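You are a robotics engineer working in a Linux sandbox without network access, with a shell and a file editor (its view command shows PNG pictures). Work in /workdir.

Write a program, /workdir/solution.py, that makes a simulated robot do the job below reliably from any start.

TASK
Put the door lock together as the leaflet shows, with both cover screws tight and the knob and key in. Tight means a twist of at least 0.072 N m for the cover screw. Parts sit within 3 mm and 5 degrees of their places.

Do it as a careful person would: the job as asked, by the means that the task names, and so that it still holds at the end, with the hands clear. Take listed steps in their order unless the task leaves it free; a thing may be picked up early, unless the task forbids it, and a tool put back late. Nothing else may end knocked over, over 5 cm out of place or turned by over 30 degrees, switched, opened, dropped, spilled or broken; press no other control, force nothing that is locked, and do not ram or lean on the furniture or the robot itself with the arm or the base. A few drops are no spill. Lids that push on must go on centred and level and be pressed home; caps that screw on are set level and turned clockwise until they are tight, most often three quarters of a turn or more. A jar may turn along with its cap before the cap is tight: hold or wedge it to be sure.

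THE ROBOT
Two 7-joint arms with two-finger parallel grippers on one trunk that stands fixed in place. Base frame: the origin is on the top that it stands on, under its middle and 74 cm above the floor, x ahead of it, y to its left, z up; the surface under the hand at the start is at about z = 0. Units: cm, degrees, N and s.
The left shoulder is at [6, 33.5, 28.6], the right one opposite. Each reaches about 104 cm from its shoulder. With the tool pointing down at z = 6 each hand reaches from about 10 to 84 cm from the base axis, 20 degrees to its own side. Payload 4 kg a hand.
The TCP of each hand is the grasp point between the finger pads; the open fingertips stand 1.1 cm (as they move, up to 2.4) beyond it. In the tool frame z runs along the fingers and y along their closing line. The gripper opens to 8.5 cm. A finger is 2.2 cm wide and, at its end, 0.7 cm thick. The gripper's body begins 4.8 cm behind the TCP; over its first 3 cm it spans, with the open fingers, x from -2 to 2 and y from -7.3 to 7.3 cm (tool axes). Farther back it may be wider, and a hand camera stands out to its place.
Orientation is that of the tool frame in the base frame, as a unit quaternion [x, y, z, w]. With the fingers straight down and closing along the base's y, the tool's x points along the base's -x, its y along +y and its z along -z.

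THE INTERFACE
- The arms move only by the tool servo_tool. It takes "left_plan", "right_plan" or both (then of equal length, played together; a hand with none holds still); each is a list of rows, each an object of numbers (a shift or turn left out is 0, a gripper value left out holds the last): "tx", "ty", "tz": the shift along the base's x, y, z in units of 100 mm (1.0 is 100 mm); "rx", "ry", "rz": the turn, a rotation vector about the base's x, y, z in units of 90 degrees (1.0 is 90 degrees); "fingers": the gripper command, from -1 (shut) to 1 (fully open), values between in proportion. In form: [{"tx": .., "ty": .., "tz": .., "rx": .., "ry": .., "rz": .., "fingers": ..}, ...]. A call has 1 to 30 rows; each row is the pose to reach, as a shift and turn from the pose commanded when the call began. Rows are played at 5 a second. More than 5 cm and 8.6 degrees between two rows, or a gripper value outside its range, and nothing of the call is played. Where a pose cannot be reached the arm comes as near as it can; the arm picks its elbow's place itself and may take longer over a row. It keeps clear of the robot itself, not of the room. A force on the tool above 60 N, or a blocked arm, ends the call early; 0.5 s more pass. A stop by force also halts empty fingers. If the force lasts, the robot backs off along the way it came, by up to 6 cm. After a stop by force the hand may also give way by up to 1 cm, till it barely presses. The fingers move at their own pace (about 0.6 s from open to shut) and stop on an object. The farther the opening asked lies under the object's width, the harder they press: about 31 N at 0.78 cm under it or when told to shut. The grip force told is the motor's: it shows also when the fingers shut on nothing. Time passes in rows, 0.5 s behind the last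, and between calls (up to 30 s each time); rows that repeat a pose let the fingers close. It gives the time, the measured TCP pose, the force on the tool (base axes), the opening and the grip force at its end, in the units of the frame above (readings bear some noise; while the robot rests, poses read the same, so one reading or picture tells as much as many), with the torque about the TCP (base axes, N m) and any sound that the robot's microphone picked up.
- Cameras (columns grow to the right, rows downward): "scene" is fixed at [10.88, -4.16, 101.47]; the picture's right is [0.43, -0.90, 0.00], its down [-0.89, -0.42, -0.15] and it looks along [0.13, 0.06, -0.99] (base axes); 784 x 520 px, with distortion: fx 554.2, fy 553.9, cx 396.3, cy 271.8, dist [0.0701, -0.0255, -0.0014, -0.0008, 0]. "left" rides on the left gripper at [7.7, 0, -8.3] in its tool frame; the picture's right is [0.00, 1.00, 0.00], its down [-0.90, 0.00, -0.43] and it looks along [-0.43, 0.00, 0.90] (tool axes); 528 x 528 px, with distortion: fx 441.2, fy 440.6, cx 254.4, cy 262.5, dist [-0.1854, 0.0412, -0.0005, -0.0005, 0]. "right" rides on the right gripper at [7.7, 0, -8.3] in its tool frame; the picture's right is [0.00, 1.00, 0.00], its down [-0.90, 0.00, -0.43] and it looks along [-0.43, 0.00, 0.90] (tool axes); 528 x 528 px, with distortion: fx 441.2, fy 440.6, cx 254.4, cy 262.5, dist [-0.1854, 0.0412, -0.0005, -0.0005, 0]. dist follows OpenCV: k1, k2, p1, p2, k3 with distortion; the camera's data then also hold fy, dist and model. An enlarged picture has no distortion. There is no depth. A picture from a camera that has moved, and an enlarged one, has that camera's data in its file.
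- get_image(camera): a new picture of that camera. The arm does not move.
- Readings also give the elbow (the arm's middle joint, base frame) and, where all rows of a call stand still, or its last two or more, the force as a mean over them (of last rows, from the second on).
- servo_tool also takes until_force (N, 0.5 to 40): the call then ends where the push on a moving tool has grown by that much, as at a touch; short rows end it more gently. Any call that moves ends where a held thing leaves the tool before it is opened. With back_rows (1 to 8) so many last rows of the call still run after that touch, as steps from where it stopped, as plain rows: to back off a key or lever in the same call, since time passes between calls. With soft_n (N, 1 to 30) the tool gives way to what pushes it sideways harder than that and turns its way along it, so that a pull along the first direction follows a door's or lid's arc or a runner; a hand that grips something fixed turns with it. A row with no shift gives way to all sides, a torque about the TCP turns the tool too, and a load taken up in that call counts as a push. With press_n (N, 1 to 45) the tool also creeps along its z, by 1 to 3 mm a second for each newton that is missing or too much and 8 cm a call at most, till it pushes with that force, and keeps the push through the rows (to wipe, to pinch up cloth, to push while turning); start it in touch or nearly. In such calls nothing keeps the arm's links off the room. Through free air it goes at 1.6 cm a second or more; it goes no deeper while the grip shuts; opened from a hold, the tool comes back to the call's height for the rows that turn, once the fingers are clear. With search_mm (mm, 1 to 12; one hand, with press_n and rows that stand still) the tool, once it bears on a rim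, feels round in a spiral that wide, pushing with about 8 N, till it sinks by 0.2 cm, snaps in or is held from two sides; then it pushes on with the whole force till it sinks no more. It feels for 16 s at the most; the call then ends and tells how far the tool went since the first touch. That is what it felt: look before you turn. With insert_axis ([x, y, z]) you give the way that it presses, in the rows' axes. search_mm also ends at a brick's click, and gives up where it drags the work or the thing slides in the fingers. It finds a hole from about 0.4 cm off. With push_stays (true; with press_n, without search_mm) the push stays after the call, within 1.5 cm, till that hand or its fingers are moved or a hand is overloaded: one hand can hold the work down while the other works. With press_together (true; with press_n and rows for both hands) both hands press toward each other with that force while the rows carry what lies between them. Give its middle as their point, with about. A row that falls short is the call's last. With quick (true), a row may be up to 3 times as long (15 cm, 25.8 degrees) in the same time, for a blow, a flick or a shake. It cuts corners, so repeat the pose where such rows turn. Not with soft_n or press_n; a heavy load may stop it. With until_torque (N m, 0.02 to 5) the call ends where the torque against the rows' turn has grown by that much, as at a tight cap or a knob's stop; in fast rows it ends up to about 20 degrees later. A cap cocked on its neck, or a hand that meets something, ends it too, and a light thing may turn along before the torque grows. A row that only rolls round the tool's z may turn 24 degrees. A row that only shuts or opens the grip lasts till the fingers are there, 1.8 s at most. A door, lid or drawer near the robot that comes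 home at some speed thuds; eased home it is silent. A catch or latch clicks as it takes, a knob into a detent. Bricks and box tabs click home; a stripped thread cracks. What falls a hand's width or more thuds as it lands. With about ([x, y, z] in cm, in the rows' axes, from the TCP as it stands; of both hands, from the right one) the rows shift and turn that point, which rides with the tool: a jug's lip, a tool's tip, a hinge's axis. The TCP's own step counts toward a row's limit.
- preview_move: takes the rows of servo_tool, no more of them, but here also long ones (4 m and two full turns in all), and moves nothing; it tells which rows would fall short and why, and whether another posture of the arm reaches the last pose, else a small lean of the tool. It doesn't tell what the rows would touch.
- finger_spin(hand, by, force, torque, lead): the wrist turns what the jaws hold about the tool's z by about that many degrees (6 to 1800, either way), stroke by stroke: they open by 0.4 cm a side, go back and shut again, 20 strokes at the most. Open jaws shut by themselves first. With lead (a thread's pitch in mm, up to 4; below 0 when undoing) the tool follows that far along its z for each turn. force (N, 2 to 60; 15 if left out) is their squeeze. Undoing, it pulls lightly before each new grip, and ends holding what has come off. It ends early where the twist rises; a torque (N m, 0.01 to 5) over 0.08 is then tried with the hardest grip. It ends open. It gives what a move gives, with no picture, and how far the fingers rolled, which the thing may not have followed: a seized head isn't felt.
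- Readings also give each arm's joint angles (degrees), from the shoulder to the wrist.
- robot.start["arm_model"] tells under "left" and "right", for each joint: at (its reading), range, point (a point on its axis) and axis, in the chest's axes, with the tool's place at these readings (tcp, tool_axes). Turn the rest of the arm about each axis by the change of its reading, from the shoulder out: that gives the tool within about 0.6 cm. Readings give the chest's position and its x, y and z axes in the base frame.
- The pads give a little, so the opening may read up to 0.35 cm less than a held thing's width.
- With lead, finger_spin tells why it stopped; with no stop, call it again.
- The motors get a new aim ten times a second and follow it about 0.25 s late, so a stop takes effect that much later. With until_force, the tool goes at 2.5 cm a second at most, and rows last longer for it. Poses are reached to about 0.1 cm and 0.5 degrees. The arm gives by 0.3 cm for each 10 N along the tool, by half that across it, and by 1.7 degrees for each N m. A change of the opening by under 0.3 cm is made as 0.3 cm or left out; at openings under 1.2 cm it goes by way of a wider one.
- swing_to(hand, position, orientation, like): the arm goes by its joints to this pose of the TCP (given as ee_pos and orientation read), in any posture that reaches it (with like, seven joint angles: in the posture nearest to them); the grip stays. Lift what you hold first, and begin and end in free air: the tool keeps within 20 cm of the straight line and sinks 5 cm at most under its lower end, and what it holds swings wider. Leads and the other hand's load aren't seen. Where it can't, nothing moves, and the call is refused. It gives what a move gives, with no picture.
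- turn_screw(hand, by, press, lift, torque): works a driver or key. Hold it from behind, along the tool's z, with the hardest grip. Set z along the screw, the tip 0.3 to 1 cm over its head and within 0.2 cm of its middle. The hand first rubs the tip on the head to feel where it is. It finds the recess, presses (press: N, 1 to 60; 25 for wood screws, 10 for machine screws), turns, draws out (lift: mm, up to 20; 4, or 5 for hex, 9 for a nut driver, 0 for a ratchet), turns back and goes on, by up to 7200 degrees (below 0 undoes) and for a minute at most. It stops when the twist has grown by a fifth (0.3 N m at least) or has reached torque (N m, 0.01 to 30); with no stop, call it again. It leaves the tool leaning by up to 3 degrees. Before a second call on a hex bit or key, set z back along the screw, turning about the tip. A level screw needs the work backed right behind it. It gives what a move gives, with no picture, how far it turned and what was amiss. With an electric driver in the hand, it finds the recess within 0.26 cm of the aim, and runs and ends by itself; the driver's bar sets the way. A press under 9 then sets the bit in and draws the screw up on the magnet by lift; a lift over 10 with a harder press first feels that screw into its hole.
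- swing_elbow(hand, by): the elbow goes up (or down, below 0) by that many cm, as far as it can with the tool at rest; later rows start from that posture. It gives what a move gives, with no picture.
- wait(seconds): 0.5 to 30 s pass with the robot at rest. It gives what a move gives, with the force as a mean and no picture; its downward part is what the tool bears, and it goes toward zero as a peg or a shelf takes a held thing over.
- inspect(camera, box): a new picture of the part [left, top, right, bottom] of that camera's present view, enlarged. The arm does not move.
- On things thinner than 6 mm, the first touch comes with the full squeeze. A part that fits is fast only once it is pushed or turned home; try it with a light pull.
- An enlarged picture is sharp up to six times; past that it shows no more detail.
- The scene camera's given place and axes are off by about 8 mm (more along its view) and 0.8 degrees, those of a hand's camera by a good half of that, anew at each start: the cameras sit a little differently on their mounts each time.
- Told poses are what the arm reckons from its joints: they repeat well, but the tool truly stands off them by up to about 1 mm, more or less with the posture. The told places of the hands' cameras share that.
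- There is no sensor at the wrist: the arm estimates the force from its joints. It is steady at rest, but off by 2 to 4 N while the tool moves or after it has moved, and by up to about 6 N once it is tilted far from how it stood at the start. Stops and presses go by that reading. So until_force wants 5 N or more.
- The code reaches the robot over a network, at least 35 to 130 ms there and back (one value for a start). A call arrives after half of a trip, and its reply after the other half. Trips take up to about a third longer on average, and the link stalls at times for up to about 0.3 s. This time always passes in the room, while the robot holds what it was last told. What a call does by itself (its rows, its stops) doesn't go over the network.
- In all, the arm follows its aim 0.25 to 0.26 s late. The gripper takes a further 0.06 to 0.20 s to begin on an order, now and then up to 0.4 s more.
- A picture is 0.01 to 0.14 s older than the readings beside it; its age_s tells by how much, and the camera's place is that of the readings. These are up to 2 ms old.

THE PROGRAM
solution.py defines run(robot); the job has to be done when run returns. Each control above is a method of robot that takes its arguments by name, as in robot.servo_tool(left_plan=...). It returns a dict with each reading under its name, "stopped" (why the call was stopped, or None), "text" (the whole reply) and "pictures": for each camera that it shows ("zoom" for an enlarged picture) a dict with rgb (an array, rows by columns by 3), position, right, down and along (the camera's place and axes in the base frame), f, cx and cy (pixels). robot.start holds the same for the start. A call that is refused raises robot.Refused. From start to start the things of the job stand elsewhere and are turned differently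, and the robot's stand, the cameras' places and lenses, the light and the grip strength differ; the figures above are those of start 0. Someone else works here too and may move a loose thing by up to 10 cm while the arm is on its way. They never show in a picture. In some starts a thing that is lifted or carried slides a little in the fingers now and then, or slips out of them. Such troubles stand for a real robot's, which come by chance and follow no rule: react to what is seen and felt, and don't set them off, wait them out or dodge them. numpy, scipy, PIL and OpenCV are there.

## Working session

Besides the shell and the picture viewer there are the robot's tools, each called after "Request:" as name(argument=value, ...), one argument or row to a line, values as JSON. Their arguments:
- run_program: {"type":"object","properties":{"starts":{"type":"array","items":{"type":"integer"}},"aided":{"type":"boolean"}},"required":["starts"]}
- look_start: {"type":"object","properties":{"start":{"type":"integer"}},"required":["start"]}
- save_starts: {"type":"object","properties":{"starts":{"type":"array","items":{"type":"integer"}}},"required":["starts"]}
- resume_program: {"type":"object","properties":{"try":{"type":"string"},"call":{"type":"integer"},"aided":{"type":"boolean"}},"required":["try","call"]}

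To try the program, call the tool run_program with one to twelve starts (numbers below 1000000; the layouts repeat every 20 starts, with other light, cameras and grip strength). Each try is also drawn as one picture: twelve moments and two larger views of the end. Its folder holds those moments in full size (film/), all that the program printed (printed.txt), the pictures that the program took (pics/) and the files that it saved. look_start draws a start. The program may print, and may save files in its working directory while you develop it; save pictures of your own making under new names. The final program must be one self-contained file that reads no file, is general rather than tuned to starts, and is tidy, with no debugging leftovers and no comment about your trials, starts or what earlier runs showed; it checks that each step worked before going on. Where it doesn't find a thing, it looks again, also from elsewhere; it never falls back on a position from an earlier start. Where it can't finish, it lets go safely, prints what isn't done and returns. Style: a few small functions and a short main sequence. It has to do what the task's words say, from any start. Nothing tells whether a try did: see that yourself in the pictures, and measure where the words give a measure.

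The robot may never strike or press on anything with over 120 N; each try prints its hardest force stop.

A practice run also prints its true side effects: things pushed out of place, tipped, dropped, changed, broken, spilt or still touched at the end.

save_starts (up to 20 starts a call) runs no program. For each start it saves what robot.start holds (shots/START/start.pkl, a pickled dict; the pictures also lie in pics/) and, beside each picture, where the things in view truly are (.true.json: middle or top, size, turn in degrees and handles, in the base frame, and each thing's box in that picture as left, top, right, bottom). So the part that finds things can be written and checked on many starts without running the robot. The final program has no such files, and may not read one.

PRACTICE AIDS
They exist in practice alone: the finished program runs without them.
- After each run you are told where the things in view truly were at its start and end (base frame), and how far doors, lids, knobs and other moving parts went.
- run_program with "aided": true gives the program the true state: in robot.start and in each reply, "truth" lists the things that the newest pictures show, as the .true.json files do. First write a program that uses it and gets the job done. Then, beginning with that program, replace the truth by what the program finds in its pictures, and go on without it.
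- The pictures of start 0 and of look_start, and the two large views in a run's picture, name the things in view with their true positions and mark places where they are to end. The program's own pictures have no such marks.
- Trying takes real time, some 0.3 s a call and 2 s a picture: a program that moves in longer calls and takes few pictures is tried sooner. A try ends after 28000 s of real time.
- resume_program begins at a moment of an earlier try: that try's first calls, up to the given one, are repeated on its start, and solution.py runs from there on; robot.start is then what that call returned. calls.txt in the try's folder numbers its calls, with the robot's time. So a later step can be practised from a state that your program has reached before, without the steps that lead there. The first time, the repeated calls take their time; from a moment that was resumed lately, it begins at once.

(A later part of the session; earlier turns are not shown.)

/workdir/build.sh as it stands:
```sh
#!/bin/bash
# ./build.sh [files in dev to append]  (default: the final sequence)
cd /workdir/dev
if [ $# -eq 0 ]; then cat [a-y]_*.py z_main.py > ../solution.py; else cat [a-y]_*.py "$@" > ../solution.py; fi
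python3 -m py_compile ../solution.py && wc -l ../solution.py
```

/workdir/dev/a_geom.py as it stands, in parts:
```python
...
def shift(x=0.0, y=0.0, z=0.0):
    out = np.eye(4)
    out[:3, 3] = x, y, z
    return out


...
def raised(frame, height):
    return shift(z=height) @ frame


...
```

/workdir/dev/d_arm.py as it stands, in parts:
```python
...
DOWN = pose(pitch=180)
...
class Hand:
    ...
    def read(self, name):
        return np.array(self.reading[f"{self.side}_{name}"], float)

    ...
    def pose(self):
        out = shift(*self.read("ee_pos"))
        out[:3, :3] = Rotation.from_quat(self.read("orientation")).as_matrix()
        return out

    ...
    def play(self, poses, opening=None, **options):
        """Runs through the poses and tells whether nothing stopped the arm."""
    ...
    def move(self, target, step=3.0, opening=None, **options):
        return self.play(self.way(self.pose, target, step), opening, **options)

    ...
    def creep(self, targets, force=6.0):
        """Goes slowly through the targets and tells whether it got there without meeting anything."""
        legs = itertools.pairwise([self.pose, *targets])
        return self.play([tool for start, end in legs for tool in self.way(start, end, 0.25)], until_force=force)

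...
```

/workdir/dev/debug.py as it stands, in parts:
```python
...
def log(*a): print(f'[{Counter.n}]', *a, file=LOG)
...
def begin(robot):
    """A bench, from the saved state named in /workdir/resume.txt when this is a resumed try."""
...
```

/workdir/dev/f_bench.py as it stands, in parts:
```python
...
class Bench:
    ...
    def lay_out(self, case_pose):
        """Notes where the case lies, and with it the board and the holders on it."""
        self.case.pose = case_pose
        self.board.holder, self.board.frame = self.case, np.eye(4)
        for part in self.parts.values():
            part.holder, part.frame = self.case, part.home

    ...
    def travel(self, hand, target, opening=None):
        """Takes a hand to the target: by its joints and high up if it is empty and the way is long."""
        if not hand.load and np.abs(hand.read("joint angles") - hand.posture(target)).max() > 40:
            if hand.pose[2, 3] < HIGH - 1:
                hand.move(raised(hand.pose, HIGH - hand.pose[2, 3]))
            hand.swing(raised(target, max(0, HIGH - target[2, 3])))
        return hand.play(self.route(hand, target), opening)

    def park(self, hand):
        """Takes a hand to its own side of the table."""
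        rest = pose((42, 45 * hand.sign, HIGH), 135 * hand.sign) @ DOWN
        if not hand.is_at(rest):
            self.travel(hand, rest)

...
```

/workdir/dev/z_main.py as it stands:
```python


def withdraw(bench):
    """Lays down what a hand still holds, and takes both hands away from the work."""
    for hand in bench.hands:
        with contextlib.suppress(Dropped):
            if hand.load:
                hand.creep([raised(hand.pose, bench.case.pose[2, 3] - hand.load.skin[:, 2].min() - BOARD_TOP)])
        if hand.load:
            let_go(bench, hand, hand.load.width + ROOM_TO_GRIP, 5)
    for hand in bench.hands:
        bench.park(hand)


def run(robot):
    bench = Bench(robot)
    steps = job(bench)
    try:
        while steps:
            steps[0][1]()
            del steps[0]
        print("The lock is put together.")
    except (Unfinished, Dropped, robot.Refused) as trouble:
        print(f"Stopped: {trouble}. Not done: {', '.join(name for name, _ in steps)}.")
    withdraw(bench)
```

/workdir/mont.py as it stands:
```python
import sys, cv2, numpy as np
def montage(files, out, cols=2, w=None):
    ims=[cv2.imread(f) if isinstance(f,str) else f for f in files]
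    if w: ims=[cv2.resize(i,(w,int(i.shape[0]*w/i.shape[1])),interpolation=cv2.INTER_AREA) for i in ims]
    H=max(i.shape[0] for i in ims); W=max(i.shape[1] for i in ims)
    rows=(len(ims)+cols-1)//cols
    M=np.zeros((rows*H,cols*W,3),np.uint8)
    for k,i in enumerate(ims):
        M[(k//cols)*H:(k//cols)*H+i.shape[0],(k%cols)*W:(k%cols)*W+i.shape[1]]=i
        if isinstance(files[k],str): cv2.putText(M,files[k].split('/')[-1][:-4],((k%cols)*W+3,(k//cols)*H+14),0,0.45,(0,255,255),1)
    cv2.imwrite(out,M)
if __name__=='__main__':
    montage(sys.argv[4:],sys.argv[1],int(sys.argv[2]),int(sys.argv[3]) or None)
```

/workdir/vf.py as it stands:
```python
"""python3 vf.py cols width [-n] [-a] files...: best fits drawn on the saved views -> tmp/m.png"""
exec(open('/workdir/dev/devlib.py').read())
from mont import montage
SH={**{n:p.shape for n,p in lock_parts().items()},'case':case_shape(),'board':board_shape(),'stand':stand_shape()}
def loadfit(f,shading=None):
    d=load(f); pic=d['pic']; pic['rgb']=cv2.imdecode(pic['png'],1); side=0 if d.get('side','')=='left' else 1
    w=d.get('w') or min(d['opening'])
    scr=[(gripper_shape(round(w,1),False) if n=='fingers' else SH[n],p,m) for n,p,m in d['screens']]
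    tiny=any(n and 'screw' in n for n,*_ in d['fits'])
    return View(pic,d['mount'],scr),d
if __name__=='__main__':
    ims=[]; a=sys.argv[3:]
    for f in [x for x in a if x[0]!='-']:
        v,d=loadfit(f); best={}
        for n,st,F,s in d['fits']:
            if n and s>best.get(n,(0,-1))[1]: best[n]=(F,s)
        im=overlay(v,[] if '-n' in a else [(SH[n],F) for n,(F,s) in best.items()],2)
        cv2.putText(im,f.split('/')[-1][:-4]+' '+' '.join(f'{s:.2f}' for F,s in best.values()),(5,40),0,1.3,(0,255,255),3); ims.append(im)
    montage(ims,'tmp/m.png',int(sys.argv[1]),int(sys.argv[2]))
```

```bash
cd /workdir; python3 sm.py runs/030_*; for s in 2 4 7; do echo "--- $s"; grep -v -E ' reg |STOP.*was asked' runs/030_start$s/log.txt | tail -n 26 | cut -c1-150; done
```

```text
030_start0 465 fin:N10 dea lev1 lev2 lev3:p2 fol lat cov:s8 scr1:p2s7 scr2 tig:s1 kno key:s2
030_start1 439 fin:N20 dea:s2 lev1 lev2 lev3 fol:s1 lat:s4 cov:s2 scr1:p2 scr2:p2 tig:s1 kno:s1 key
030_start2 322 fin:N17 dea lev1 lev2 lev3 fol lat:s1 cov:s16 FAIL scr1:f3N3
030_start3 426 fin:N6 dea lev1 lev2 lev3 fol:s1 lat cov:s1 scr1:p2f1s4N1 scr2:p2s1 tig:s1 kno key
030_start4 87 fin:N11 FAIL dea:f1N1
030_start5 322 fin:N17 dea:s1 lev1 lev2 lev3 fol lat cov:s5 scr1:p2s1 FAIL scr2:N1
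030_start7 325 fin:N18 dea:p3D2N28 lev1 lev2 lev3 fol FAIL lat:f6s9
030_start8 437 fin:N7 dea:s1 lev1 lev2 lev3 fol:s2 lat:s9 cov:s15 FAIL scr1:p3f1s11N6
--- 2
[288] examine cover l 0.92 (3: 0.92) 0.92 -0.02 -0.03 2.36 | 0.0 -0.0 -0.4 0.92
[288] ===== cover t 417.1
[288] PLAN screw 1 12.84 -10.49 0.21 | -0.5 82.7 0.5 -> NONE
[294] examine screw 1 r 0.68 0.68 12.87 -10.44 0.21 | 0.3 82.7 -0.3 0.73
[294] PLAN screw 1 12.87 -10.44 0.21 | 0.3 82.7 -0.3 -> NONE
[297] examine screw 1 r 0.55 0.55 12.87 -10.58 0.21 | -1.4 82.7 1.5 0.65
[298] examine screw 1 r 0.71 0.72 16.32 -9.54 0.21 | 22.9 80.4 -26.0 0.73
[298] PLAN screw 1 16.32 -9.54 0.21 | 22.9 80.4 -26.0 -> [-4. 22.] right [-31.8   0.    2.5]
[301] examine screw 1 r 0.69 0.69 16.32 -9.50 0.21 | 21.9 80.6 -24.9 0.68
[303] examine screw 1 r 0.64 0.64 16.32 -9.50 0.21 | 21.9 80.6 -24.9 NO
[303] pick False w [3.07, 2.39]
[306] examine screw 1 r 0.61 0.61 12.84 -10.55 0.21 | 1.2 82.7 -1.4 0.66
[307] examine screw 1 r 0.65 0.65 16.30 -9.56 0.21 | 22.8 80.4 -26.0 0.68
[307] PLAN screw 1 16.30 -9.56 0.21 | 22.8 80.4 -26.0 -> [-4. 22.] right [-31.7   0.    2.5]
[309] examine screw 1 r 0.70 0.70 16.33 -9.48 0.21 | 23.4 80.3 -26.6 0.68
[311] examine screw 1 r 0.62 0.62 16.33 -9.48 0.21 | 23.4 80.3 -26.6 NO
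[311] pick False w [3.07, 2.39]
[314] examine screw 1 r 0.71 0.67 16.33 -9.53 0.21 | 22.9 80.4 -26.0 0.75
[314] PLAN screw 1 16.33 -9.53 0.21 | 22.9 80.4 -26.0 -> [-4. 22.] right [-31.8   0.    2.5]
[316] examine screw 1 r 0.69 0.69 16.33 -9.54 0.21 | 21.4 80.7 -24.4 0.68
[318] examine screw 1 r 0.63 0.63 16.33 -9.54 0.21 | 21.4 80.7 -24.4 NO
[318] pick False w [3.07, 2.39]
[321] examine screw 1 r 0.66 0.66 12.87 -10.43 0.21 | -0.1 82.7 0.1 0.72
[322] examine screw 1 r 0.54 0.52 16.28 -9.56 0.21 | 23.3 80.3 -26.5 0.66
[322] PLAN screw 1 12.87 -10.43 0.21 | -0.1 82.7 0.1 -> NONE
[322] unfinished screw1 Unfinished('the screw 1 could not be picked up')
--- 4
[43] examine knob l 0.00 (4: 0.05) 0.05 12.11 2.98 0.00 | 0.0 0.0 0.0 NO
[47] examine knob l 0.21 (4: 0.23) 0.23 10.41 23.77 0.00 | 0.0 0.0 -45.0 NO
[48] examine knob l 0.14 (4: 0.14) 0.14 4.02 34.23 0.00 | 0.0 0.0 -7.5 NO
[49] examine knob l 0.13 (4: 0.15) 0.15 17.89 65.17 0.00 | 0.0 0.0 45.0 NO
[50] examine knob l 0.09 (4: 0.15) 0.14 13.82 27.49 0.00 | 0.0 0.0 0.0 NO
[55] examine screw 1 r 0.60 0.58 16.06 -10.19 0.21 | -48.3 72.2 54.9 0.72
[56] examine screw 1 r 0.25 0.25 12.08 23.55 0.21 | -59.9 66.3 68.1 NO
[57] examine screw 2 r 0.20 0.20 12.08 23.55 0.21 | -59.9 66.3 68.1 NO
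[58] examine knob r 1.00 (4: 1.00) 0.99 13.59 -4.56 0.31 | 0.0 -0.0 -8.0 1.00
[61] examine screw 2 r 0.73 0.73 6.54 -25.21 0.21 | 53.1 70.0 -60.3 0.75
[61] ===== findingtheparts t 118.4
[61] PLAN dead bolt -12.05 10.11 0.13 | -4.9 -9.5 124.3 -> [-2.4  0. ] left [214.4 -30.    4.2]
[65] examine dead bolt l 0.57 (3: 0.93) 0.54 -11.87 10.02 0.25 | -4.8 -9.4 124.2 0.93
[67] examine dead bolt l 0.16 (36: 0.44) 0.31 -11.87 10.02 0.25 | -4.8 -9.4 124.2 NO
[67] pick False w [4.19, 8.51]
[74] examine dead bolt r 0.57 (3: 0.90) 0.90 -16.59 6.78 -1.13 | -0.0 -0.0 125.2 0.90
[74] PLAN dead bolt -16.59 6.78 -1.13 | -0.0 -0.0 125.2 -> NONE
[77] examine dead bolt r 0.65 (3: 0.93) 0.93 -16.58 6.75 -1.10 | 0.0 0.0 125.1 0.93
[77] PLAN dead bolt -16.58 6.75 -1.10 | 0.0 0.0 125.1 -> NONE
[80] examine dead bolt r 0.53 (3: 0.99) 0.99 -16.57 6.71 -1.10 | 0.0 0.0 125.0 0.99
[80] PLAN dead bolt -16.57 6.71 -1.10 | 0.0 0.0 125.0 -> NONE
[84] examine dead bolt r 0.60 (3: 0.98) 0.98 -16.58 6.70 -1.05 | -0.0 0.0 125.0 0.98
[84] PLAN dead bolt -16.58 6.70 -1.05 | -0.0 0.0 125.0 -> NONE
[87] examine dead bolt r 0.52 (18: 0.97) 0.97 -16.57 6.74 -1.05 | 0.1 -0.0 125.3 0.97
[87] PLAN dead bolt -16.57 6.74 -1.05 | 0.1 -0.0 125.3 -> NONE
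[87] unfinished deadbolt Unfinished('the dead bolt could not be picked up')
--- 7
[289] pick False w [2.23, 2.67]
[289] PLAN latch 5.43 15.32 0.01 | 0.0 -0.0 -52.2 -> [ 2.4 -1.9] left [37.9  0.   2.2]
[291] examine latch l 0.69 (6: 0.78) 0.69 5.44 15.31 -0.02 | 0.0 -0.0 -52.4 0.69
[293] examine latch l 0.73 (3: 0.76) 0.73 5.46 15.32 0.00 | 0.0 -0.0 -52.3 0.73
[295] creep 2.31 False left [ 0.13 -0.09  0.23] F [1.1 1.2 2. ]
[296] creep 0.23 False left [0.03 0.01 0.36] F [ 2.2 -0.3  2.9]
[298] pick False w [2.23, 2.67]
[298] PLAN latch 5.46 15.32 0.00 | 0.0 -0.0 -52.3 -> [ 2.4 -1.9] left [37.8  0.   2.2]
[300] examine latch l 0.77 (3: 0.82) 0.72 5.41 15.31 -0.03 | 0.0 -0.0 -52.4 0.77
[302] examine latch l 0.66 (33: 0.78) 0.74 5.45 15.32 -0.01 | 0.0 -0.0 -52.4 0.74
[304] creep 2.31 False left [ 0.04 -0.03  0.36] F [ 0.4 -0.1  2.2]
[305] creep 0.36 False left [-0.   -0.02  0.38] F [0.9 1.3 2.8]
[307] pick False w [2.23, 2.67]
[307] PLAN latch 5.45 15.32 -0.01 | 0.0 -0.0 -52.4 -> [ 2.4 -1.9] left [37.8  0.   2.2]
[309] examine latch l 0.77 (3: 0.83) 0.77 5.42 15.29 -0.05 | 0.0 -0.0 -52.4 0.77
[311] examine latch l 0.74 (3: 0.75) 0.73 5.46 15.32 0.02 | 0.0 -0.0 -52.3 0.74
[313] creep 2.37 False left [-0.02 -0.03  0.36] F [2.  1.  2.5]
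[314] creep 0.36 False left [0.01 0.02 0.36] F [2.7 1.3 2.6]
[316] pick False w [2.23, 2.67]
[316] PLAN latch 5.46 15.32 0.02 | 0.0 -0.0 -52.3 -> [ 2.4 -1.9] left [37.9  0.   2.2]
[318] examine latch l 0.78 (3: 0.78) 0.76 5.41 15.30 -0.02 | 0.0 -0.0 -52.5 0.78
[320] examine latch l 0.72 (3: 0.74) 0.72 5.43 15.28 -0.01 | 0.0 -0.0 -52.3 0.72
[322] creep 2.26 True left [ 0.   -0.02  0.36] F [0.9 2.4 8.5]
[323] creep 0.36 False left [ 0.01 -0.04  0.35] F [1.7 1.3 3.2]
[325] pick False w [2.23, 2.67]
[325] unfinished latch Unfinished('the latch could not be picked up')
```

```bash
cd /workdir; grep -v -E ' reg |STOP.*was asked' runs/030_start8/log.txt | awk -F'[][]' '$2>165' | cut -c1-125 | head -120
```

```text
[166] creep -0.15 True left [-0.08 -0.02 -0.08] F [1.8 0.4 0. ]
[167] creep 0.29 False left [-0.02 -0.03  0.2 ] F [0.  0.7 0.5]
[168] creep -0.15 True left [ 0.1  -0.02  0.03] F [ 0.5 -0.9 -0.6]
[169] creep 0.38 True left [0.05 0.02 0.19] F [ 2.5 -2.   4.3]
[171] measure 0.88 0.88 hand -0.01 -0.03 0.00 | 0.0 0.0 0.1  off -0.02 0.04 0.02 | -0.1 -0.2 0.1 w 1.80
[175] examine follower r 0.87 (4: 0.87) 0.87 2.38 -2.66 0.09 | 0.0 -0.0 0.2 0.87
[175] ===== follower t 282.5
[175] PLAN latch 15.36 26.87 -0.03 | -0.0 0.0 19.9 -> [ 2.4 -1.9] left [109.7   0.    2.2]
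[180] examine latch l 0.66 (3: 0.82) 0.74 15.42 26.88 -0.01 | 0.0 0.0 19.8 0.74
[182] examine latch l 0.71 (6: 0.79) 0.72 15.38 26.87 0.01 | 0.0 0.0 19.6 0.72
[184] creep 2.37 True left [-0.05  0.01 -0.04] F [-1.5 -0.8  2. ]
[185] shut 0.68 26.4
[185] pick True w [0.68, 2.28]
[188] measure 0.71 0.78 hand 0.07 0.06 -0.04 | 0.3 0.1 0.3  off 0.19 -0.74 3.21 | 0.1 0.0 0.1 w 0.68
[191] measure 0.54 0.76 hand -0.04 -0.09 0.02 | -0.2 0.0 -0.4  off 0.14 -0.84 1.79 | -0.1 -0.1 -0.1 w 0.68
[193] creep 1.95 False left [0.06 0.06 1.12] F [0.9 0.1 0.7]
[194] creep -0.15 True left [-0.   -0.03 -0.01] F [ 0.3  1.8 -1.9]
[195] creep 1.31 False left [ 0.04 -0.01  1.17] F [-0.5  0.   2.2]
[196] creep -0.15 True left [-0.09  0.03 -0.05] F [-1.3  0.1  0.6]
[197] creep 1.27 False left [-0.11 -0.01  1.14] F [-1.3 -0.5  1.5]
[198] creep -0.15 True left [0.09 0.01 0.  ] F [ 0.6 -0.4 -2.9]
[199] creep 1.29 False left [ 0.08 -0.02  1.17] F [-2.1 -0.6  1.2]
[200] creep -0.15 True left [-0.04  0.08 -0.08] F [-1.1 -1.5 -1.1]
[201] creep 1.24 False left [-0.02  0.02  1.16] F [ 0.1 -1.3  2.2]
[202] creep -0.15 True left [-0.02 -0.    0.02] F [ 2.2  1.2 -1.9]
[203] creep 1.33 False left [-0.   -0.04  1.16] F [ 0.4 -0.3 -0.1]
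[204] creep -0.15 True left [-0.02  0.07 -0.07] F [ 1.8  0.  -2.5]
[205] creep 1.24 False left [-0.    0.05  1.15] F [1.1 0.8 0.8]
[206] creep -0.15 True left [-0.05 -0.04  0.02] F [ 0.4  0.3 -0.6]
[207] creep 1.32 False left [ 0.02 -0.02  1.15] F [ 1.1 -1.3  2.1]
[208] creep -0.15 True left [0.03 0.04 0.05] F [ 1.3 -1.1 -0.3]
[209] creep 1.35 False left [ 0.01 -0.02  0.14] F [-0.8  0.3  2. ]
[211] measure 0.63 (56: 0.81) 0.37 hand -0.03 0.04 -0.06 | 0.2 -0.9 -0.1  off -0.08 -0.06 -0.09 | 0.3 -0.8 -0.5 w 0.68
[215] examine latch l 0.64 (3: 0.81) 0.64 2.32 -1.97 0.24 | 0.8 -0.2 -0.2 0.81
[215] ===== latch t 337.0
[215] PLAN cover -6.00 -19.50 1.20 | 0.0 -0.0 -0.0 -> [0. 0.] left [ 42.1 -10.    4.2]
[223] examine cover l 0.91 (3: 0.91) 0.91 -6.10 -19.48 1.22 | 0.0 -0.0 -0.5 0.91
[225] examine cover l 0.91 (3: 0.91) 0.90 -6.11 -19.50 1.21 | 0.0 0.0 -0.3 0.91
[227] creep 1.37 True left [-0.    0.03 -0.07] F [ 0.7 -1.1  2.1]
[228] shut 2.52 26.8
[228] pick True w [2.52, 2.28]
[231] measure 0.45 (56: 0.85) 0.30 hand 0.16 0.17 -0.10 | 1.6 -3.5 -2.1  off 0.11 0.14 2.14 | 1.4 -3.2 -2.0 w 2.52
[234] measure 0.86 0.89 hand -0.05 0.00 0.04 | -0.0 -0.1 -0.1  off 0.03 0.08 2.24 | 0.0 -0.3 -0.2 w 2.52
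[237] measure 0.85 0.87 hand 0.02 0.01 0.03 | 0.0 -0.1 -0.0  off 0.14 -0.01 0.75 | 0.1 -0.1 -0.1 w 2.52
[239] creep 0.79 False left [0.03 0.06 0.24] F [ 2.8  0.8 -1.6]
[240] creep -0.15 True left [ 0.01  0.02 -0.01] F [ 1.7  0.3 -3.9]
[241] creep 0.43 False left [ 0.06 -0.05  0.3 ] F [ 1.5  0.2 -1.5]
[242] creep -0.15 True left [-0.09 -0.01 -0.03] F [ 2.4  0.2 -2.3]
[243] creep 0.42 False left [-0.07  0.02  0.29] F [ 0.9  1.  -0.8]
[244] creep -0.15 True left [ 0.1  -0.01  0.  ] F [ 0.3 -1.5 -3. ]
[245] creep 0.44 False left [0.09 0.03 0.32] F [ 2.3  0.5 -2.5]
[246] creep -0.15 True left [-0.04  0.07 -0.09] F [ 3.5 -0.1 -4.3]
[247] creep 0.38 False left [-0.03  0.01  0.3 ] F [ 2.   0.5 -2.6]
[248] creep -0.15 True left [ 0.04 -0.14 -0.08] F [ 1.8  0.  -3.9]
[249] creep 0.37 True left [ 0.04 -0.02  0.28] F [ 1.8 -3.  -2.6]
[250] creep -0.15 True left [ 0.04  0.16 -0.14] F [ 1.2 -0.7 -2.1]
[251] creep 0.29 False left [0.05 0.09 0.31] F [ 2.  -1.3 -3.2]
[252] creep -0.15 True left [-0.05 -0.   -0.06] F [ 4.7 -3.3 -4.6]
[253] creep 0.40 False left [-0.02 -0.    0.29] F [ 3.6 -3.  -2.3]
[254] creep -0.15 True left [ 0.09  0.11 -0.06] F [ 6.9 -1.4 -3.8]
[255] creep 0.38 False left [0.08 0.07 0.28] F [ 4.  -1.1 -1.3]
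[257] measure 0.86 0.85 hand 0.03 0.01 -0.02 | -0.2 -0.1 -0.4  off -0.09 -0.07 0.10 | 0.0 -0.2 -0.1 w 2.52
[261] measure 0.88 0.89 hand 0.07 0.06 -0.10 | 1.4 -2.9 -0.5  off -0.09 0.15 2.16 | 1.4 -2.4 -0.2 w 2.52
[264] measure 0.85 0.87 hand 0.03 0.03 -0.05 | -0.0 -0.2 -0.0  off -0.05 0.04 0.62 | -0.1 -0.4 -0.2 w 2.52
[266] creep 0.79 False left [ 0.04 -0.01  0.36] F [ 0.9 -0.8 -0.5]
[267] creep -0.15 True left [-0.01  0.03 -0.01] F [ 0.7  0.2 -2.1]
[268] creep 0.55 False left [0.03 0.03 0.42] F [ 1.2 -0.4 -1.6]
[269] creep -0.15 True left [-0.13 -0.01 -0.07] F [-1.9 -0.8 -1.5]
[270] creep 0.50 False left [-0.08  0.05  0.41] F [-3.1 -1.4 -2.9]
[271] creep -0.15 True left [ 0.12 -0.04  0.03] F [ 0.2  0.5 -2.4]
[272] creep 0.59 True left [ 0.05 -0.03  0.21] F [1.6 0.3 4.2]
[273] creep -0.15 True left [-0.06  0.06 -0.15] F [ 2.6  0.3 -0.7]
[274] creep 0.21 False left [-0.05 -0.02  0.21] F [ 1.7 -0.8 -3. ]
[275] creep -0.15 True left [ 0.05 -0.13  0.04] F [ 1.1 -2.9 -2.8]
[276] creep 0.40 False left [ 0.07 -0.09  0.25] F [ 2.5 -1.5 -3.6]
[277] creep -0.15 True left [0.03 0.19 0.  ] F [ 3.1 -2.  -5.6]
[278] creep 0.40 False left [0.07 0.16 0.23] F [ 3.9 -0.2 -1.3]
[279] creep -0.15 True left [-0.07 -0.1   0.  ] F [ 4.2 -2.3 -4.5]
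[280] creep 0.38 True left [-0.08 -0.08  0.22] F [ 1.1 -1.6  0.8]
[281] creep -0.15 True left [ 0.16  0.12 -0.15] F [ 4.8 -1.7 -1.5]
[282] creep 0.22 False left [0.15 0.12 0.22] F [ 2.6 -3.4 -1.4]
[284] measure 0.85 0.83 hand -0.02 0.01 0.03 | 0.1 0.2 0.3  off -0.07 0.10 -0.05 | 0.2 -0.1 0.1 w 2.52
[288] examine cover l 0.88 (3: 0.89) 0.88 -0.10 0.09 2.23 | 0.0 -0.0 -0.1 0.88
[288] ===== cover t 414.1
[288] PLAN screw 1 9.16 -8.45 0.21 | 62.9 64.5 -71.4 -> [-4. 22.] right [-88.4   0.    2.5]
[294] examine screw 1 r 0.65 0.65 9.36 -8.43 0.21 | 66.2 62.4 -75.3 0.66
[296] examine screw 1 r 0.76 0.77 9.30 -8.45 0.21 | 63.8 63.9 -72.5 0.70
[298] creep 2.00 False left [ 0.01 -0.04  0.24] F [0.7 0.5 2.7]
[299] shut 0.88 26.7
[299] pick True w [2.99, 0.88]
[301] measure 0.54 (20: 0.76) 0.40 hand -0.00 -0.08 -0.07 | -0.0 -0.3 -0.1  off -4.16 17.43 0.75 | -1.0 82.5 1.3 w 0.88
[303] measure 0.62 (20: 0.75) 0.40 hand 0.03 -0.04 -0.02 | -0.0 -1.4 -0.0  off -3.99 17.47 -0.66 | -1.0 81.1 1.3 w 0.88
[305] creep 0.45 True left [-0.01  0.09  0.08] F [ 1.2 -0.6  3.7]
[306] measure 0.68 (20: 0.80) 0.38 hand -0.01 -0.01 -0.00 | -0.1 -0.3 -0.3  off -4.00 17.58 -0.98 | -1.4 82.1 0.9 w 0.88
[309] examine screw 1 r 0.79 0.79 -4.06 22.07 0.22 | -3.7 82.6 4.3 0.77
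[309] PLAN screw 1 -4.06 22.07 0.22 | -3.7 82.6 4.3 -> [0.  4.5] right [ 5.  50.   2.5]
[313] examine screw 1 r 0.73 0.73 -4.07 22.10 0.22 | -3.5 82.6 4.1 0.77
[315] examine screw 1 r 0.74 0.74 -4.06 22.11 0.22 | -3.3 82.6 3.8 0.80
[317] creep 2.09 True left [ 0.1  -0.02  0.23] F [1.7 1.3 6.1]
[318] shut 0.88 27.4
[318] pick True w [2.99, 0.88]
[319] travel r [27.7 -1.   8.6] err 0.37 0.5 [ 80  40   3 108  33  54  37] drift 3
[321] measure 0.85 0.85 hand -0.01 -0.07 0.04 | -0.5 0.8 -0.3  off -0.08 -0.28 2.58 | -0.6 0.8 -40.6 w 0.88
[324] measure 0.81 0.80 hand -0.07 0.02 -0.04 | 0.0 -0.1 0.0  off -0.04 0.06 1.46 | 0.2 0.0 -40.2 w 0.88
[326] creep 0.66 False left [0.04 0.06 0.35] F [ 0.4 -1.1  0.2]
[327] creep -0.15 True left [-0.03 -0.02 -0.05] F [-0.2  1.1 -0.9]
[328] creep 0.50 False left [-0.04  0.01  0.37] F [1.2 0.8 1.3]
[329] creep -0.15 True left [-0.01 -0.03  0.04] F [ 0.6 -0.6 -3.3]
[330] creep 0.56 False left [-0.   -0.    0.41] F [ 0.6  0.7 -0.3]
[331] creep -0.15 True left [-0.01 -0.02 -0.03] F [ 0.  -1.2 -1.1]
[332] creep 0.53 True left [ 0.06  0.   -0.01] F [-0.7 -1.7  0.8]
[334] measure 0.82 0.83 hand -0.03 -0.03 -0.00 | 0.3 0.2 0.2  off -0.09 0.10 0.68 | 0.7 0.1 -39.9 w 0.88
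[338] examine screw 1 r 0.87 0.87 -0.39 4.77 1.35 | 0.1 0.5 -45.8 0.87
[338] PLAN screw 1 -0.39 4.77 1.35 | 0.1 0.5 -45.8 -> [0.  4.5] left [93.5  0.   2.5]
[344] examine screw 1 l 0.95 0.96 -0.03 4.42 1.42 | -0.5 0.4 -34.7 0.95
[346] examine screw 1 l 0.97 0.98 -0.03 4.37 1.38 | -1.0 -0.0 -39.7 0.97
[348] creep 1.72 True left [-0.03  0.03  0.01] F [ 1.2 -0.6  1. ]
[349] shut 0.88 26.9
[349] pick True w [0.88, 1.39]
[352] measure 0.92 0.91 hand -0.03 0.08 -0.02 | 3.3 1.3 -0.0  off -0.12 0.03 2.92 | 3.6 0.3 -39.9 w 0.92
```

```bash
cd /workdir; grep -v -E ' reg |STOP.*was asked' runs/030_start1/log.txt | grep -A14 'PLAN latch' | tail -n 11| cut -c1-125;  grep -v -E ' reg |STOP.*was asked' runs/030_start2/log.txt | grep -A12 'PLAN latch' | tail -n 7| cut -c1-125; python3 vf.py 3 660 runs/030_start7/fits/320_ex0.pkl runs/030_start8/fits/{191,211}_me0.pkl runs/030_start8/fits/215_ex0.pkl runs/030_start2/fits/{311,309}_ex0.pkl
```

```text
[195] shut 0.67 39.6
[195] pick True w [0.67, 2.69]
[197] travel l [31.6 -5.5  7.3] err 0.02 0.2 [ 25  49 -51 100  47  54  -7] drift 51
[199] measure 0.52 0.79 hand 0.02 0.14 -0.01 | 0.3 -0.1 0.5  off 0.20 -0.64 3.27 | 0.2 -0.2 0.5 w 0.67
[202] measure 0.76 0.80 hand -0.02 0.03 0.01 | -0.3 -0.0 0.0  off 0.19 -0.82 1.83 | -0.2 0.2 0.3 w 0.67
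[204] creep 1.90 False left [-0.04 -0.02  0.57] F [ 1.1  0.  -1.2]
[205] creep -0.15 True left [-0.01  0.02  0.09] F [ 1.6 -0.1 -1.1]
[206] creep 0.86 False left [-0.02 -0.02  0.68] F [ 0.7 -1.8 -2.7]
[207] creep -0.15 True left [-0.09  0.08 -0.01] F [-1.8 -0.4 -0.5]
[208] creep 0.82 False left [0.03 0.   0.64] F [-0.7 -0.3 -0.6]
[209] creep -0.15 True left [0.11 0.05 0.  ] F [ 3.9  0.  -0.5]
[196] measure 0.61 (56: 0.71) 0.38 hand -0.06 0.02 0.03 | -0.1 0.6 0.1  off 0.10 -0.82 3.31 | -0.2 0.5 -0.3 w 0.68
[199] measure 0.75 0.78 hand 0.03 -0.03 -0.01 | 0.1 -0.2 -0.1  off 0.11 -0.78 1.81 | 0.2 -0.2 0.1 w 0.68
[201] creep 1.95 False left [0.01 0.06 0.11] F [0.3 0.  2.6]
[203] measure 0.69 (56: 0.80) 0.35 hand -0.01 -0.01 -0.03 | 0.0 0.2 0.1  off 0.03 0.05 -0.05 | 0.1 0.0 0.1 w 0.68
[207] examine latch l 0.66 (3: 0.83) 0.67 2.42 -1.85 0.23 | 0.9 0.1 0.1 0.83
[207] ===== latch t 326.7
[207] PLAN cover -6.00 -19.50 1.20 | -0.0 -0.0 -0.0 -> [0. 0.] left [221.8  10.    4.2]
```

View /workdir/tmp/m.png

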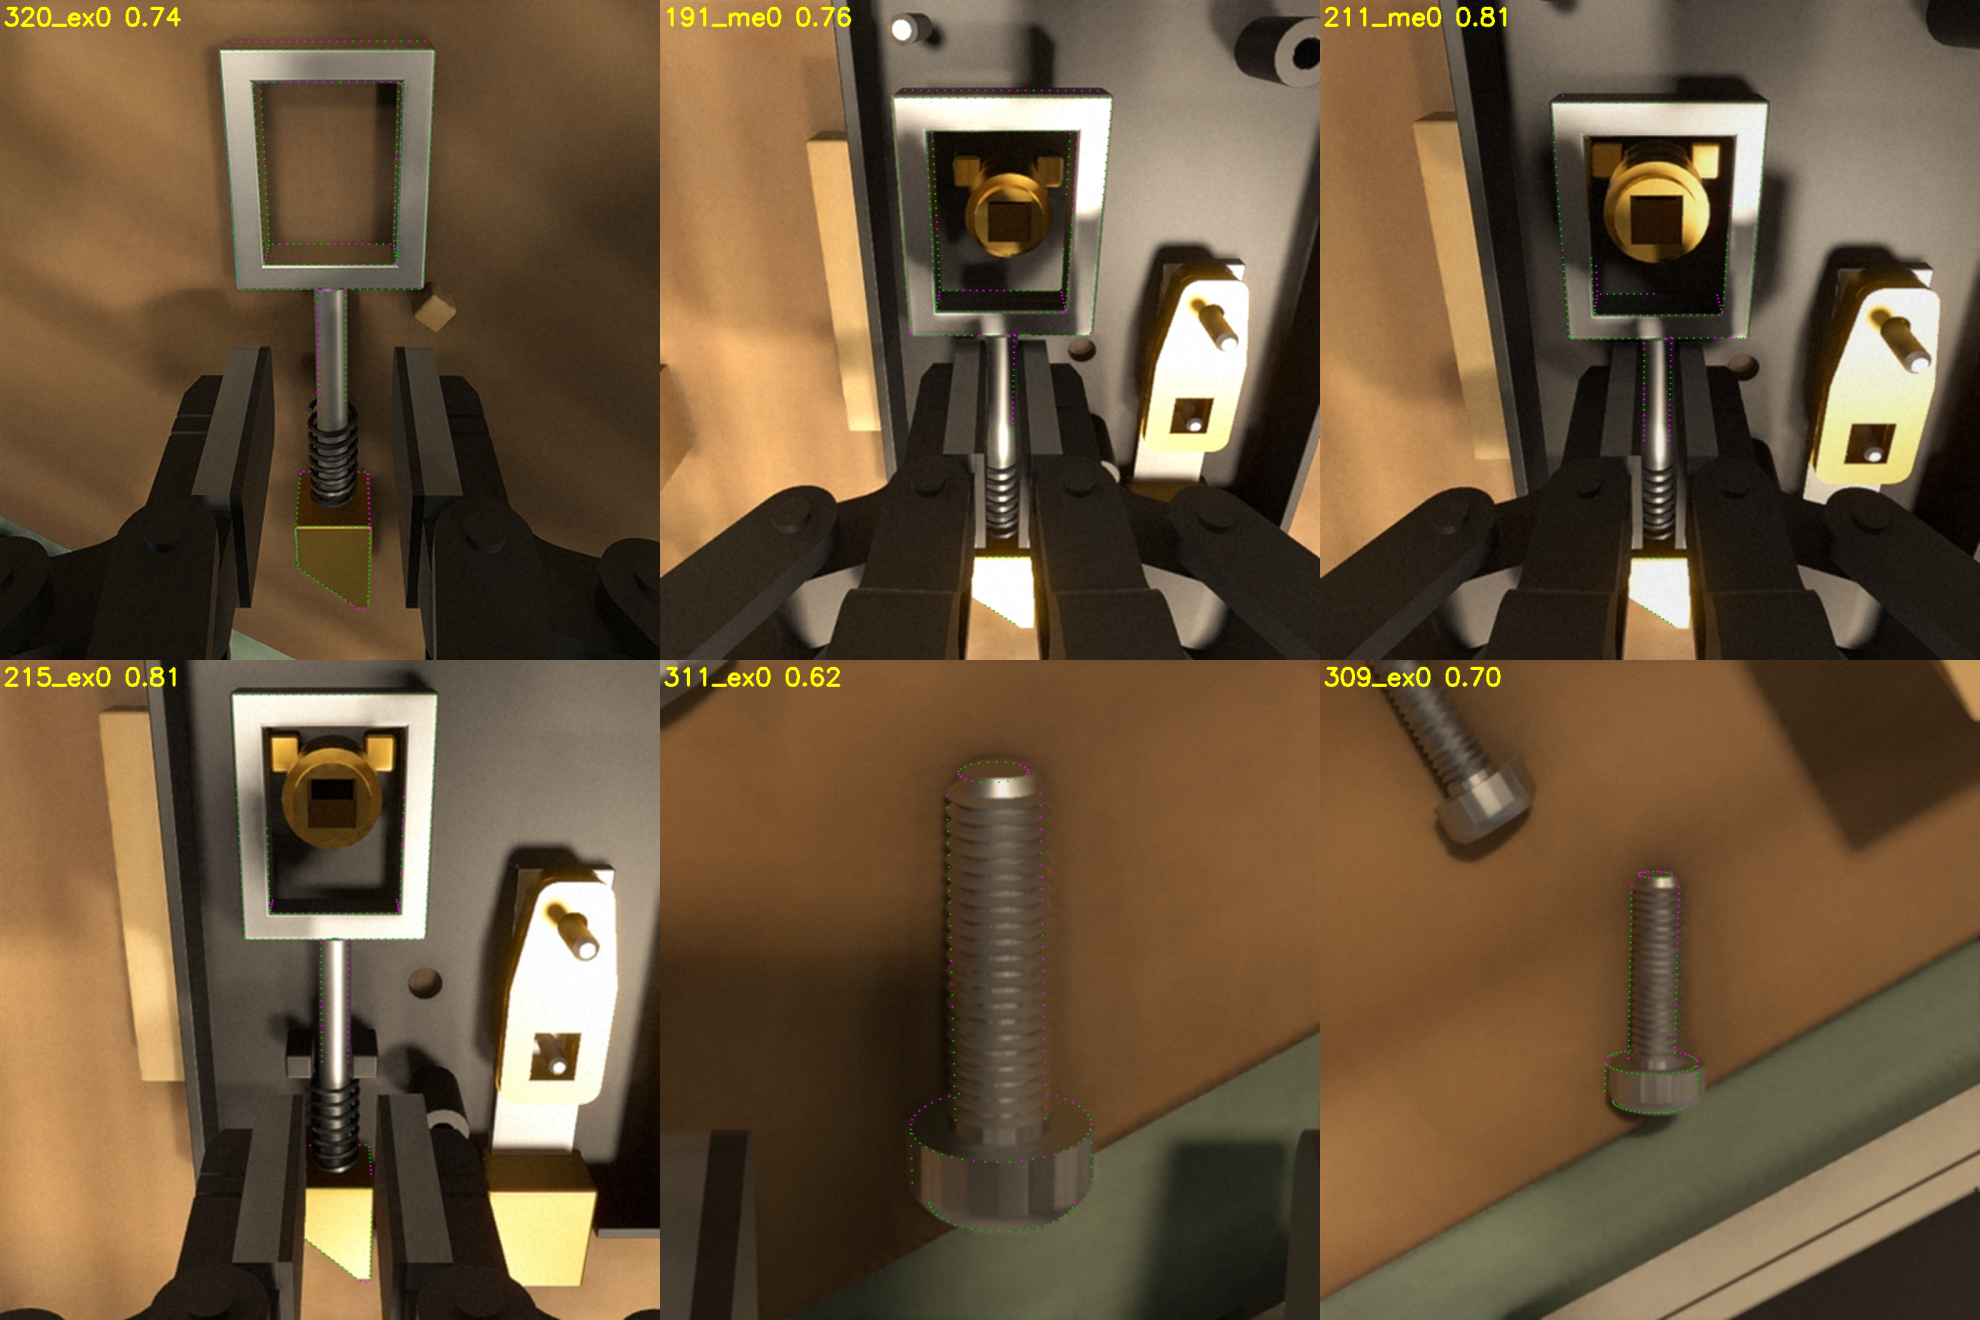

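```bash
cd /workdir; cat > dev/exp14.py <<'EOF'

def run(robot):
    b, done = begin(robot)
    h = b.hands[0]; b.lay_out(shift(29,-6.5,1)); b.park(b.hands[1])
    P = pose((31,-9,14), 42, -10) @ DOWN
    b.travel(h, P); P = h.pose
    def raw(rows, **o):
        h.reading = h.robot.servo_tool(left_plan=[dict(tx=r[0]/10, ty=r[1]/10, tz=r[2]/10, rz=(r[3] if len(r)>3 else 0)/90) for r in rows], **o)
        return ' '.join('%.2f'%v for v in (h.pose-P)[:3,3])
    log('A +x steps', [raw([(.05,0,0)]) for _ in range(6)])
    log('A still', [raw([(0,0,0)]*5) for _ in range(2)])
    log('A -x steps', [raw([(-.05,0,0)]) for _ in range(6)])
    log('A +y steps', [raw([(0,.05,0)]) for _ in range(6)])
    log('A -y steps', [raw([(0,-.05,0)]) for _ in range(6)])
    log('B +x force', [raw([(.05,0,0)], until_force=6) for _ in range(6)])
    log('B -x force', [raw([(-.05,0,0)], until_force=6) for _ in range(6)])
    log('C +-.1', [raw([(s,0,0)]) for s in (.1,-.1,-.1,.1,.1,-.1)])
    log('D +-.1 with z', [raw([(s,0,.3),(s,0,0)]) for s in (.1,-.1,-.1,.1,.1,-.1)])
    log('E +-.1 y with z', [raw([(0,s,.3),(0,s,0)]) for s in (.1,-.1,-.1,.1,.1,-.1)])
    log('F +-.1 held', [raw([(s,0,0)]*8) for s in (.1,-.1,-.1,.1,.1,-.1)])
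    log('G +-.1 y held', [raw([(0,s,0)]*8) for s in (.1,-.1,-.1,.1,.1,-.1)])
    log('H +-.2 y', [raw([(0,s,0)]) for s in (.2,-.2,-.2,.2,.2,-.2)])
    log('I +-.2 x', [raw([(s,0,0)]) for s in (.2,-.2,-.2,.2,.2,-.2)])
    log('J z', [raw([(0,0,s)]) for s in (1,-1,1,-1,.2,-.2)])
    log('K z held', [raw([(0,0,s)]*8) for s in (1,-1,1,-1,.2,-.2)])
    print(h.reading['text'][:400])
EOF
./build.sh debug.py exp14.py
```

```text
1518 ../solution.py
```

Request:
run_program(
  starts=[8],
  aided=true,
)

```text
start 8: the program ran to its end; ended at 114 s after 97 calls; force stops 0; side effects: none; picture: runs/031_start8/film.png
truly, at the start (base frame, cm): dead bolt middle [10.4, 0.8, 0.9], turned 125.0 degrees; lock lever middle [21.0, 26.2, 2.0], turned -90.0 degrees; lock lever middle [27.2, 26.2, 2.0], turned -90.0 degrees; lock lever middle [33.4, 26.2, 2.0], turned -90.0 degrees; latch follower middle [30.3, 14.3, 2.2], turned -153.0 degrees; spring latch middle [42.9, 24.4, 1.9], turned -70.0 degrees; lock cover middle [23.0, -26.0, 2.9], turned -90.0 degrees; door knob middle [41.6, 7.0, 4.8], turned -87.0 degrees; door key middle [42.7, -2.5, 4.8], turned -90.0 degrees; cover screw middle [38.2, -16.0, 1.3], turned 28.0 degrees; cover screw middle [32.1, -30.0, 1.3], turned -44.0 degrees; electric cross screwdriver middle [41.9, -31.5, 16.9], turned -90.0 degrees; way bar (green end pushed in: it drives in; red: o middle [41.4, -31.5, 11.8], slid to 0.5 (shut -0.5, open 0.5); electric cross screwdriver shaft middle [42.0, -31.5, 6.5], turned to -0.0 degrees (shut 0.0, open 360.0); tool block middle [42.0, -31.5, 4.5], turned -90.0 degrees; lock leaflet middle [58.7, -6.5, 13.3], turned -90.0 degrees
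truly, at the end (base frame, cm): dead bolt middle [10.4, 0.8, 0.9], turned 125.0 degrees; lock lever middle [21.0, 26.2, 2.0], turned -90.0 degrees; lock lever middle [27.2, 26.2, 2.0], turned -90.0 degrees; lock lever middle [33.4, 26.2, 2.0], turned -90.0 degrees; latch follower middle [30.3, 14.3, 2.2], turned -153.0 degrees; spring latch middle [42.9, 24.4, 1.9], turned -70.0 degrees; lock cover middle [23.0, -26.0, 2.9], turned -90.0 degrees; door knob middle [41.6, 7.0, 4.8], turned -87.0 degrees; door key middle [42.7, -2.5, 4.8], turned -90.0 degrees; cover screw middle [38.2, -16.0, 1.3], turned 28.0 degrees; cover screw middle [32.1, -30.0, 1.3], turned -44.0 degrees; lock case middle [29.0, -6.5, 2.5], turned -90.0 degrees; lock work board middle [31.5, -6.5, 2.3], turned -90.0 degrees; electric cross screwdriver middle [41.9, -31.5, 16.9], turned -90.0 degrees; way bar (green end pushed in: it drives in; red: o middle [41.4, -31.5, 11.8], slid to 0.5 (shut -0.5, open 0.5); tool block middle [42.0, -31.5, 4.5], turned -90.0 degrees
truly, parts that move: way bar (green end pushed in: it drives in; red: o slides from -5 (shut) to 5 (open) mm: 5 at the start, 5 to 5 on the way, 5 at the end; electric cross screwdriver shaft turns from 0 (shut) to 360 (open) degrees: -0 at the start, -0 to -0 on the way, -0 at the end
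t: 113.9
left_ee_pos: [31.04, -9.01, 14.0]
left_orientation: [-0.355, 0.931, 0.031, 0.083]
left_ft_force: [0.3, -1.0, 2.1]
left_mean force: [0.35, -0.96, 2.01]
left_wrist_torque: [-0.06, -0.03, -0.13]
left_grip_width: 8.52
left_grasp_force: 0.1
left_joint angles: [63.8, 35.8, -2.1, 89.7, 12.9, 58.1, 65.5]
left_elbow: [17.29, 11.21, 62.71]
right_ee_pos: [42.03, -45.04, 31.93]
right_orientation: [0.
```

```bash
cd /workdir; cat runs/031_start8/log.txt | tr -d "'"
```

```text
[11] A +x steps [0.00 0.00 0.01, 0.10 -0.04 0.03, 0.09 -0.05 0.03, 0.15 0.02 0.00, 0.23 -0.02 0.01, 0.22 -0.02 0.00]
[13] A still [0.22 -0.02 0.00, 0.22 -0.02 0.00]
[19] A -x steps [0.22 -0.02 0.00, 0.22 -0.02 0.00, 0.12 0.05 0.01, 0.08 -0.03 0.02, 0.08 -0.02 0.01, 0.00 0.02 0.01]
[25] A +y steps [0.00 0.02 0.00, 0.00 0.02 0.00, -0.01 0.15 -0.02, 0.00 0.16 0.00, 0.00 0.16 -0.02, -0.03 0.29 -0.02]
[31] A -y steps [-0.03 0.29 -0.03, -0.03 0.17 -0.04, -0.02 0.17 -0.03, -0.07 0.07 -0.01, -0.06 0.07 -0.02, 0.03 0.04 -0.05]
[37] B +x force [0.03 0.04 -0.04, 0.09 -0.02 -0.03, 0.09 -0.02 -0.04, 0.15 -0.01 0.03, 0.22 -0.07 0.01, 0.30 0.03 -0.03]
[43] B -x force [0.29 0.02 -0.01, 0.11 -0.02 0.01, 0.13 -0.01 0.03, 0.13 -0.01 0.02, -0.01 -0.02 0.03, 0.00 -0.02 0.03]
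[49] C +-.1 [0.00 -0.02 0.02, 0.00 -0.02 0.02, -0.12 -0.04 -0.01, 0.00 -0.02 0.04, 0.00 -0.02 0.03, 0.00 -0.03 0.04]
[55] D +-.1 with z [0.03 -0.05 0.07, 0.00 0.00 0.01, -0.13 -0.05 0.06, -0.01 -0.02 -0.01, 0.11 -0.04 0.02, -0.02 -0.02 0.02]
[61] E +-.1 y with z [-0.05 0.11 0.03, -0.05 -0.01 0.00, -0.01 -0.14 -0.04, -0.05 0.00 0.03, 0.00 0.06 -0.02, -0.02 -0.05 -0.05]
[67] F +-.1 held [0.08 -0.02 0.06, -0.03 -0.03 0.05, -0.14 -0.04 0.04, 0.01 -0.05 0.02, 0.01 -0.05 0.02, 0.01 -0.05 0.02]
[73] G +-.1 y held [-0.04 0.11 0.02, -0.02 -0.03 0.01, -0.06 -0.11 0.01, 0.00 -0.04 0.01, -0.03 0.13 0.00, 0.00 -0.02 0.00]
[79] H +-.2 y [-0.04 0.11 0.03, -0.03 -0.04 0.00, -0.01 -0.19 -0.01, -0.03 -0.06 -0.03, 0.03 0.16 0.00, -0.04 -0.04 -0.02]
[85] I +-.2 x [0.21 -0.01 0.01, -0.01 -0.03 -0.03, -0.20 -0.03 0.02, -0.05 0.01 0.02, 0.16 -0.02 -0.01, 0.02 -0.07 -0.03]
[91] J z [0.02 0.01 1.08, -0.02 -0.03 -0.03, -0.01 -0.03 1.04, -0.09 0.00 -0.03, -0.07 -0.01 0.23, -0.04 -0.04 0.05]
[97] K z held [-0.03 -0.03 1.00, -0.07 -0.02 0.04, -0.07 -0.03 0.99, 0.00 0.01 0.03, -0.01 0.00 0.20, 0.00 0.00 0.00]
```

```bash
cd /workdir; sed -n '236,242p' runs/030_start8/calls.txt; cat > dev/exp13.py <<'EOF'

def run(robot):
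    b, done = begin(robot)
    h = b.hands[0]; P = h.pose
    def rep(tag): log(tag, (h.pose - P)[:3, 3].round(2), h.read('ft_force'), (h.reading['stopped'] or '')[:150])
    rep('start')
    def spiral(r, depth):
        Q = h.pose
        pts = [shift(*(r * min(1, (k + 1) / 6) * np.array([np.cos(k * .8), np.sin(k * .8)])), -depth) @ Q for k in range(20)] + [shift(0, 0, -depth) @ Q] * 2
        h.play(pts)
    for trial in range(12):
        if trial:
            h.move(shift(*(0.12 * np.random.RandomState(trial).randn(2)).clip(-.12, .12), 0.25) @ P, step=.25)
            h.creep([raised(h.pose, -0.55)]); rep('down')
        if (h.pose - P)[2, 3] < -0.12: continue
        if trial % 2: h.play([h.pose] * 3, press_n=8, search_mm=2, insert_axis=[0, 0, -1.0]); rep('  search')
        else: spiral(0.18, 0.2); rep('  spiral')
EOF
echo /workdir/runs/030_start8/state_latch.pkl > resume.txt; ./build.sh debug.py exp13.py
```

```text
236 368.3 s inspect
237 369.2 s servo_tool
238 371.1 s servo_tool
239 371.9 s servo_tool
240 373.1 s servo_tool
241 373.9 s servo_tool
242 375.1 s servo_tool
1509 ../solution.py
```

Request:
resume_program(
  try="030_start8",
  call=239,
  aided=true,
)

```text
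start 8: the program ran to its end; ended at 441 s after 26 calls; force stops 0; side effects: lock cover is still touched; picture: runs/032_start8/film.png
truly, at the start (base frame, cm): dead bolt middle [10.4, 0.8, 0.9], turned 125.0 degrees; lock lever middle [21.0, 26.2, 2.0], turned -90.0 degrees; lock lever middle [27.2, 26.2, 2.0], turned -90.0 degrees; lock lever middle [33.4, 26.2, 2.0], turned -90.0 degrees; latch follower middle [30.3, 14.3, 2.2], turned -153.0 degrees; spring latch middle [42.9, 24.4, 1.9], turned -70.0 degrees; lock cover middle [23.0, -26.0, 2.9], turned -90.0 degrees; door knob middle [41.6, 7.0, 4.8], turned -87.0 degrees; door key middle [42.7, -2.5, 4.8], turned -90.0 degrees; cover screw middle [38.2, -16.0, 1.3], turned 28.0 degrees; cover screw middle [32.1, -30.0, 1.3], turned -44.0 degrees; electric cross screwdriver middle [41.9, -31.5, 16.9], turned -90.0 degrees; way bar (green end pushed in: it drives in; red: o middle [41.4, -31.5, 11.8], slid to 0.5 (shut -0.5, open 0.5); electric cross screwdriver shaft middle [42.0, -31.5, 6.5], turned to -0.0 degrees (shut 0.0, open 360.0); tool block middle [42.0, -31.5, 4.5], turned -90.0 degrees; lock leaflet middle [58.7, -6.5, 13.3], turned -90.0 degrees
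truly, at the end (base frame, cm): dead bolt middle [26.5, -2.3, 2.3], turned -90.0 degrees; lock lever middle [26.5, -4.8, 2.6], turned -91.0 degrees; lock lever middle [26.6, -4.8, 2.3], turned -91.0 degrees; lock lever middle [26.5, -4.8, 2.0], turned -91.0 degrees; latch follower middle [31.3, -9.2, 2.3], turned -91.0 degrees; spring latch middle [31.3, -4.2, 2.3], turned -90.0 degrees; lock cover middle [29.0, -6.4, 4.0], turned -91.0 degrees; door knob middle [41.6, 7.0, 4.8], turned -87.0 degrees; door key middle [42.7, -2.5, 4.8], turned -90.0 degrees; cover screw middle [38.2, -16.0, 1.3], turned 28.0 degrees; cover screw middle [32.1, -30.0, 1.3], turned -44.0 degrees; lock case middle [28.9, -6.4, 2.5], turned -90.0 degrees; lock work board middle [31.5, -6.5, 2.3], turned -90.0 degrees; electric cross screwdriver middle [41.9, -31.4, 16.9], turned -90.0 degrees; way bar (green end pushed in: it drives in; red: o middle [41.4, -31.4, 11.8], slid to 0.5 (shut -0.5, open 0.5); tool block middle [42.0, -31.5, 4.5], turned -90.0 degrees
truly, parts that move: way bar (green end pushed in: it drives in; red: o slides from -5 (shut) to 5 (open) mm: 5 at the start, 5 to 5 on the way, 5 at the end; electric cross screwdriver shaft turns from 0 (shut) to 360 (open) degrees: -0 at the start, -0 to -0 on the way, -0 at the end
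```

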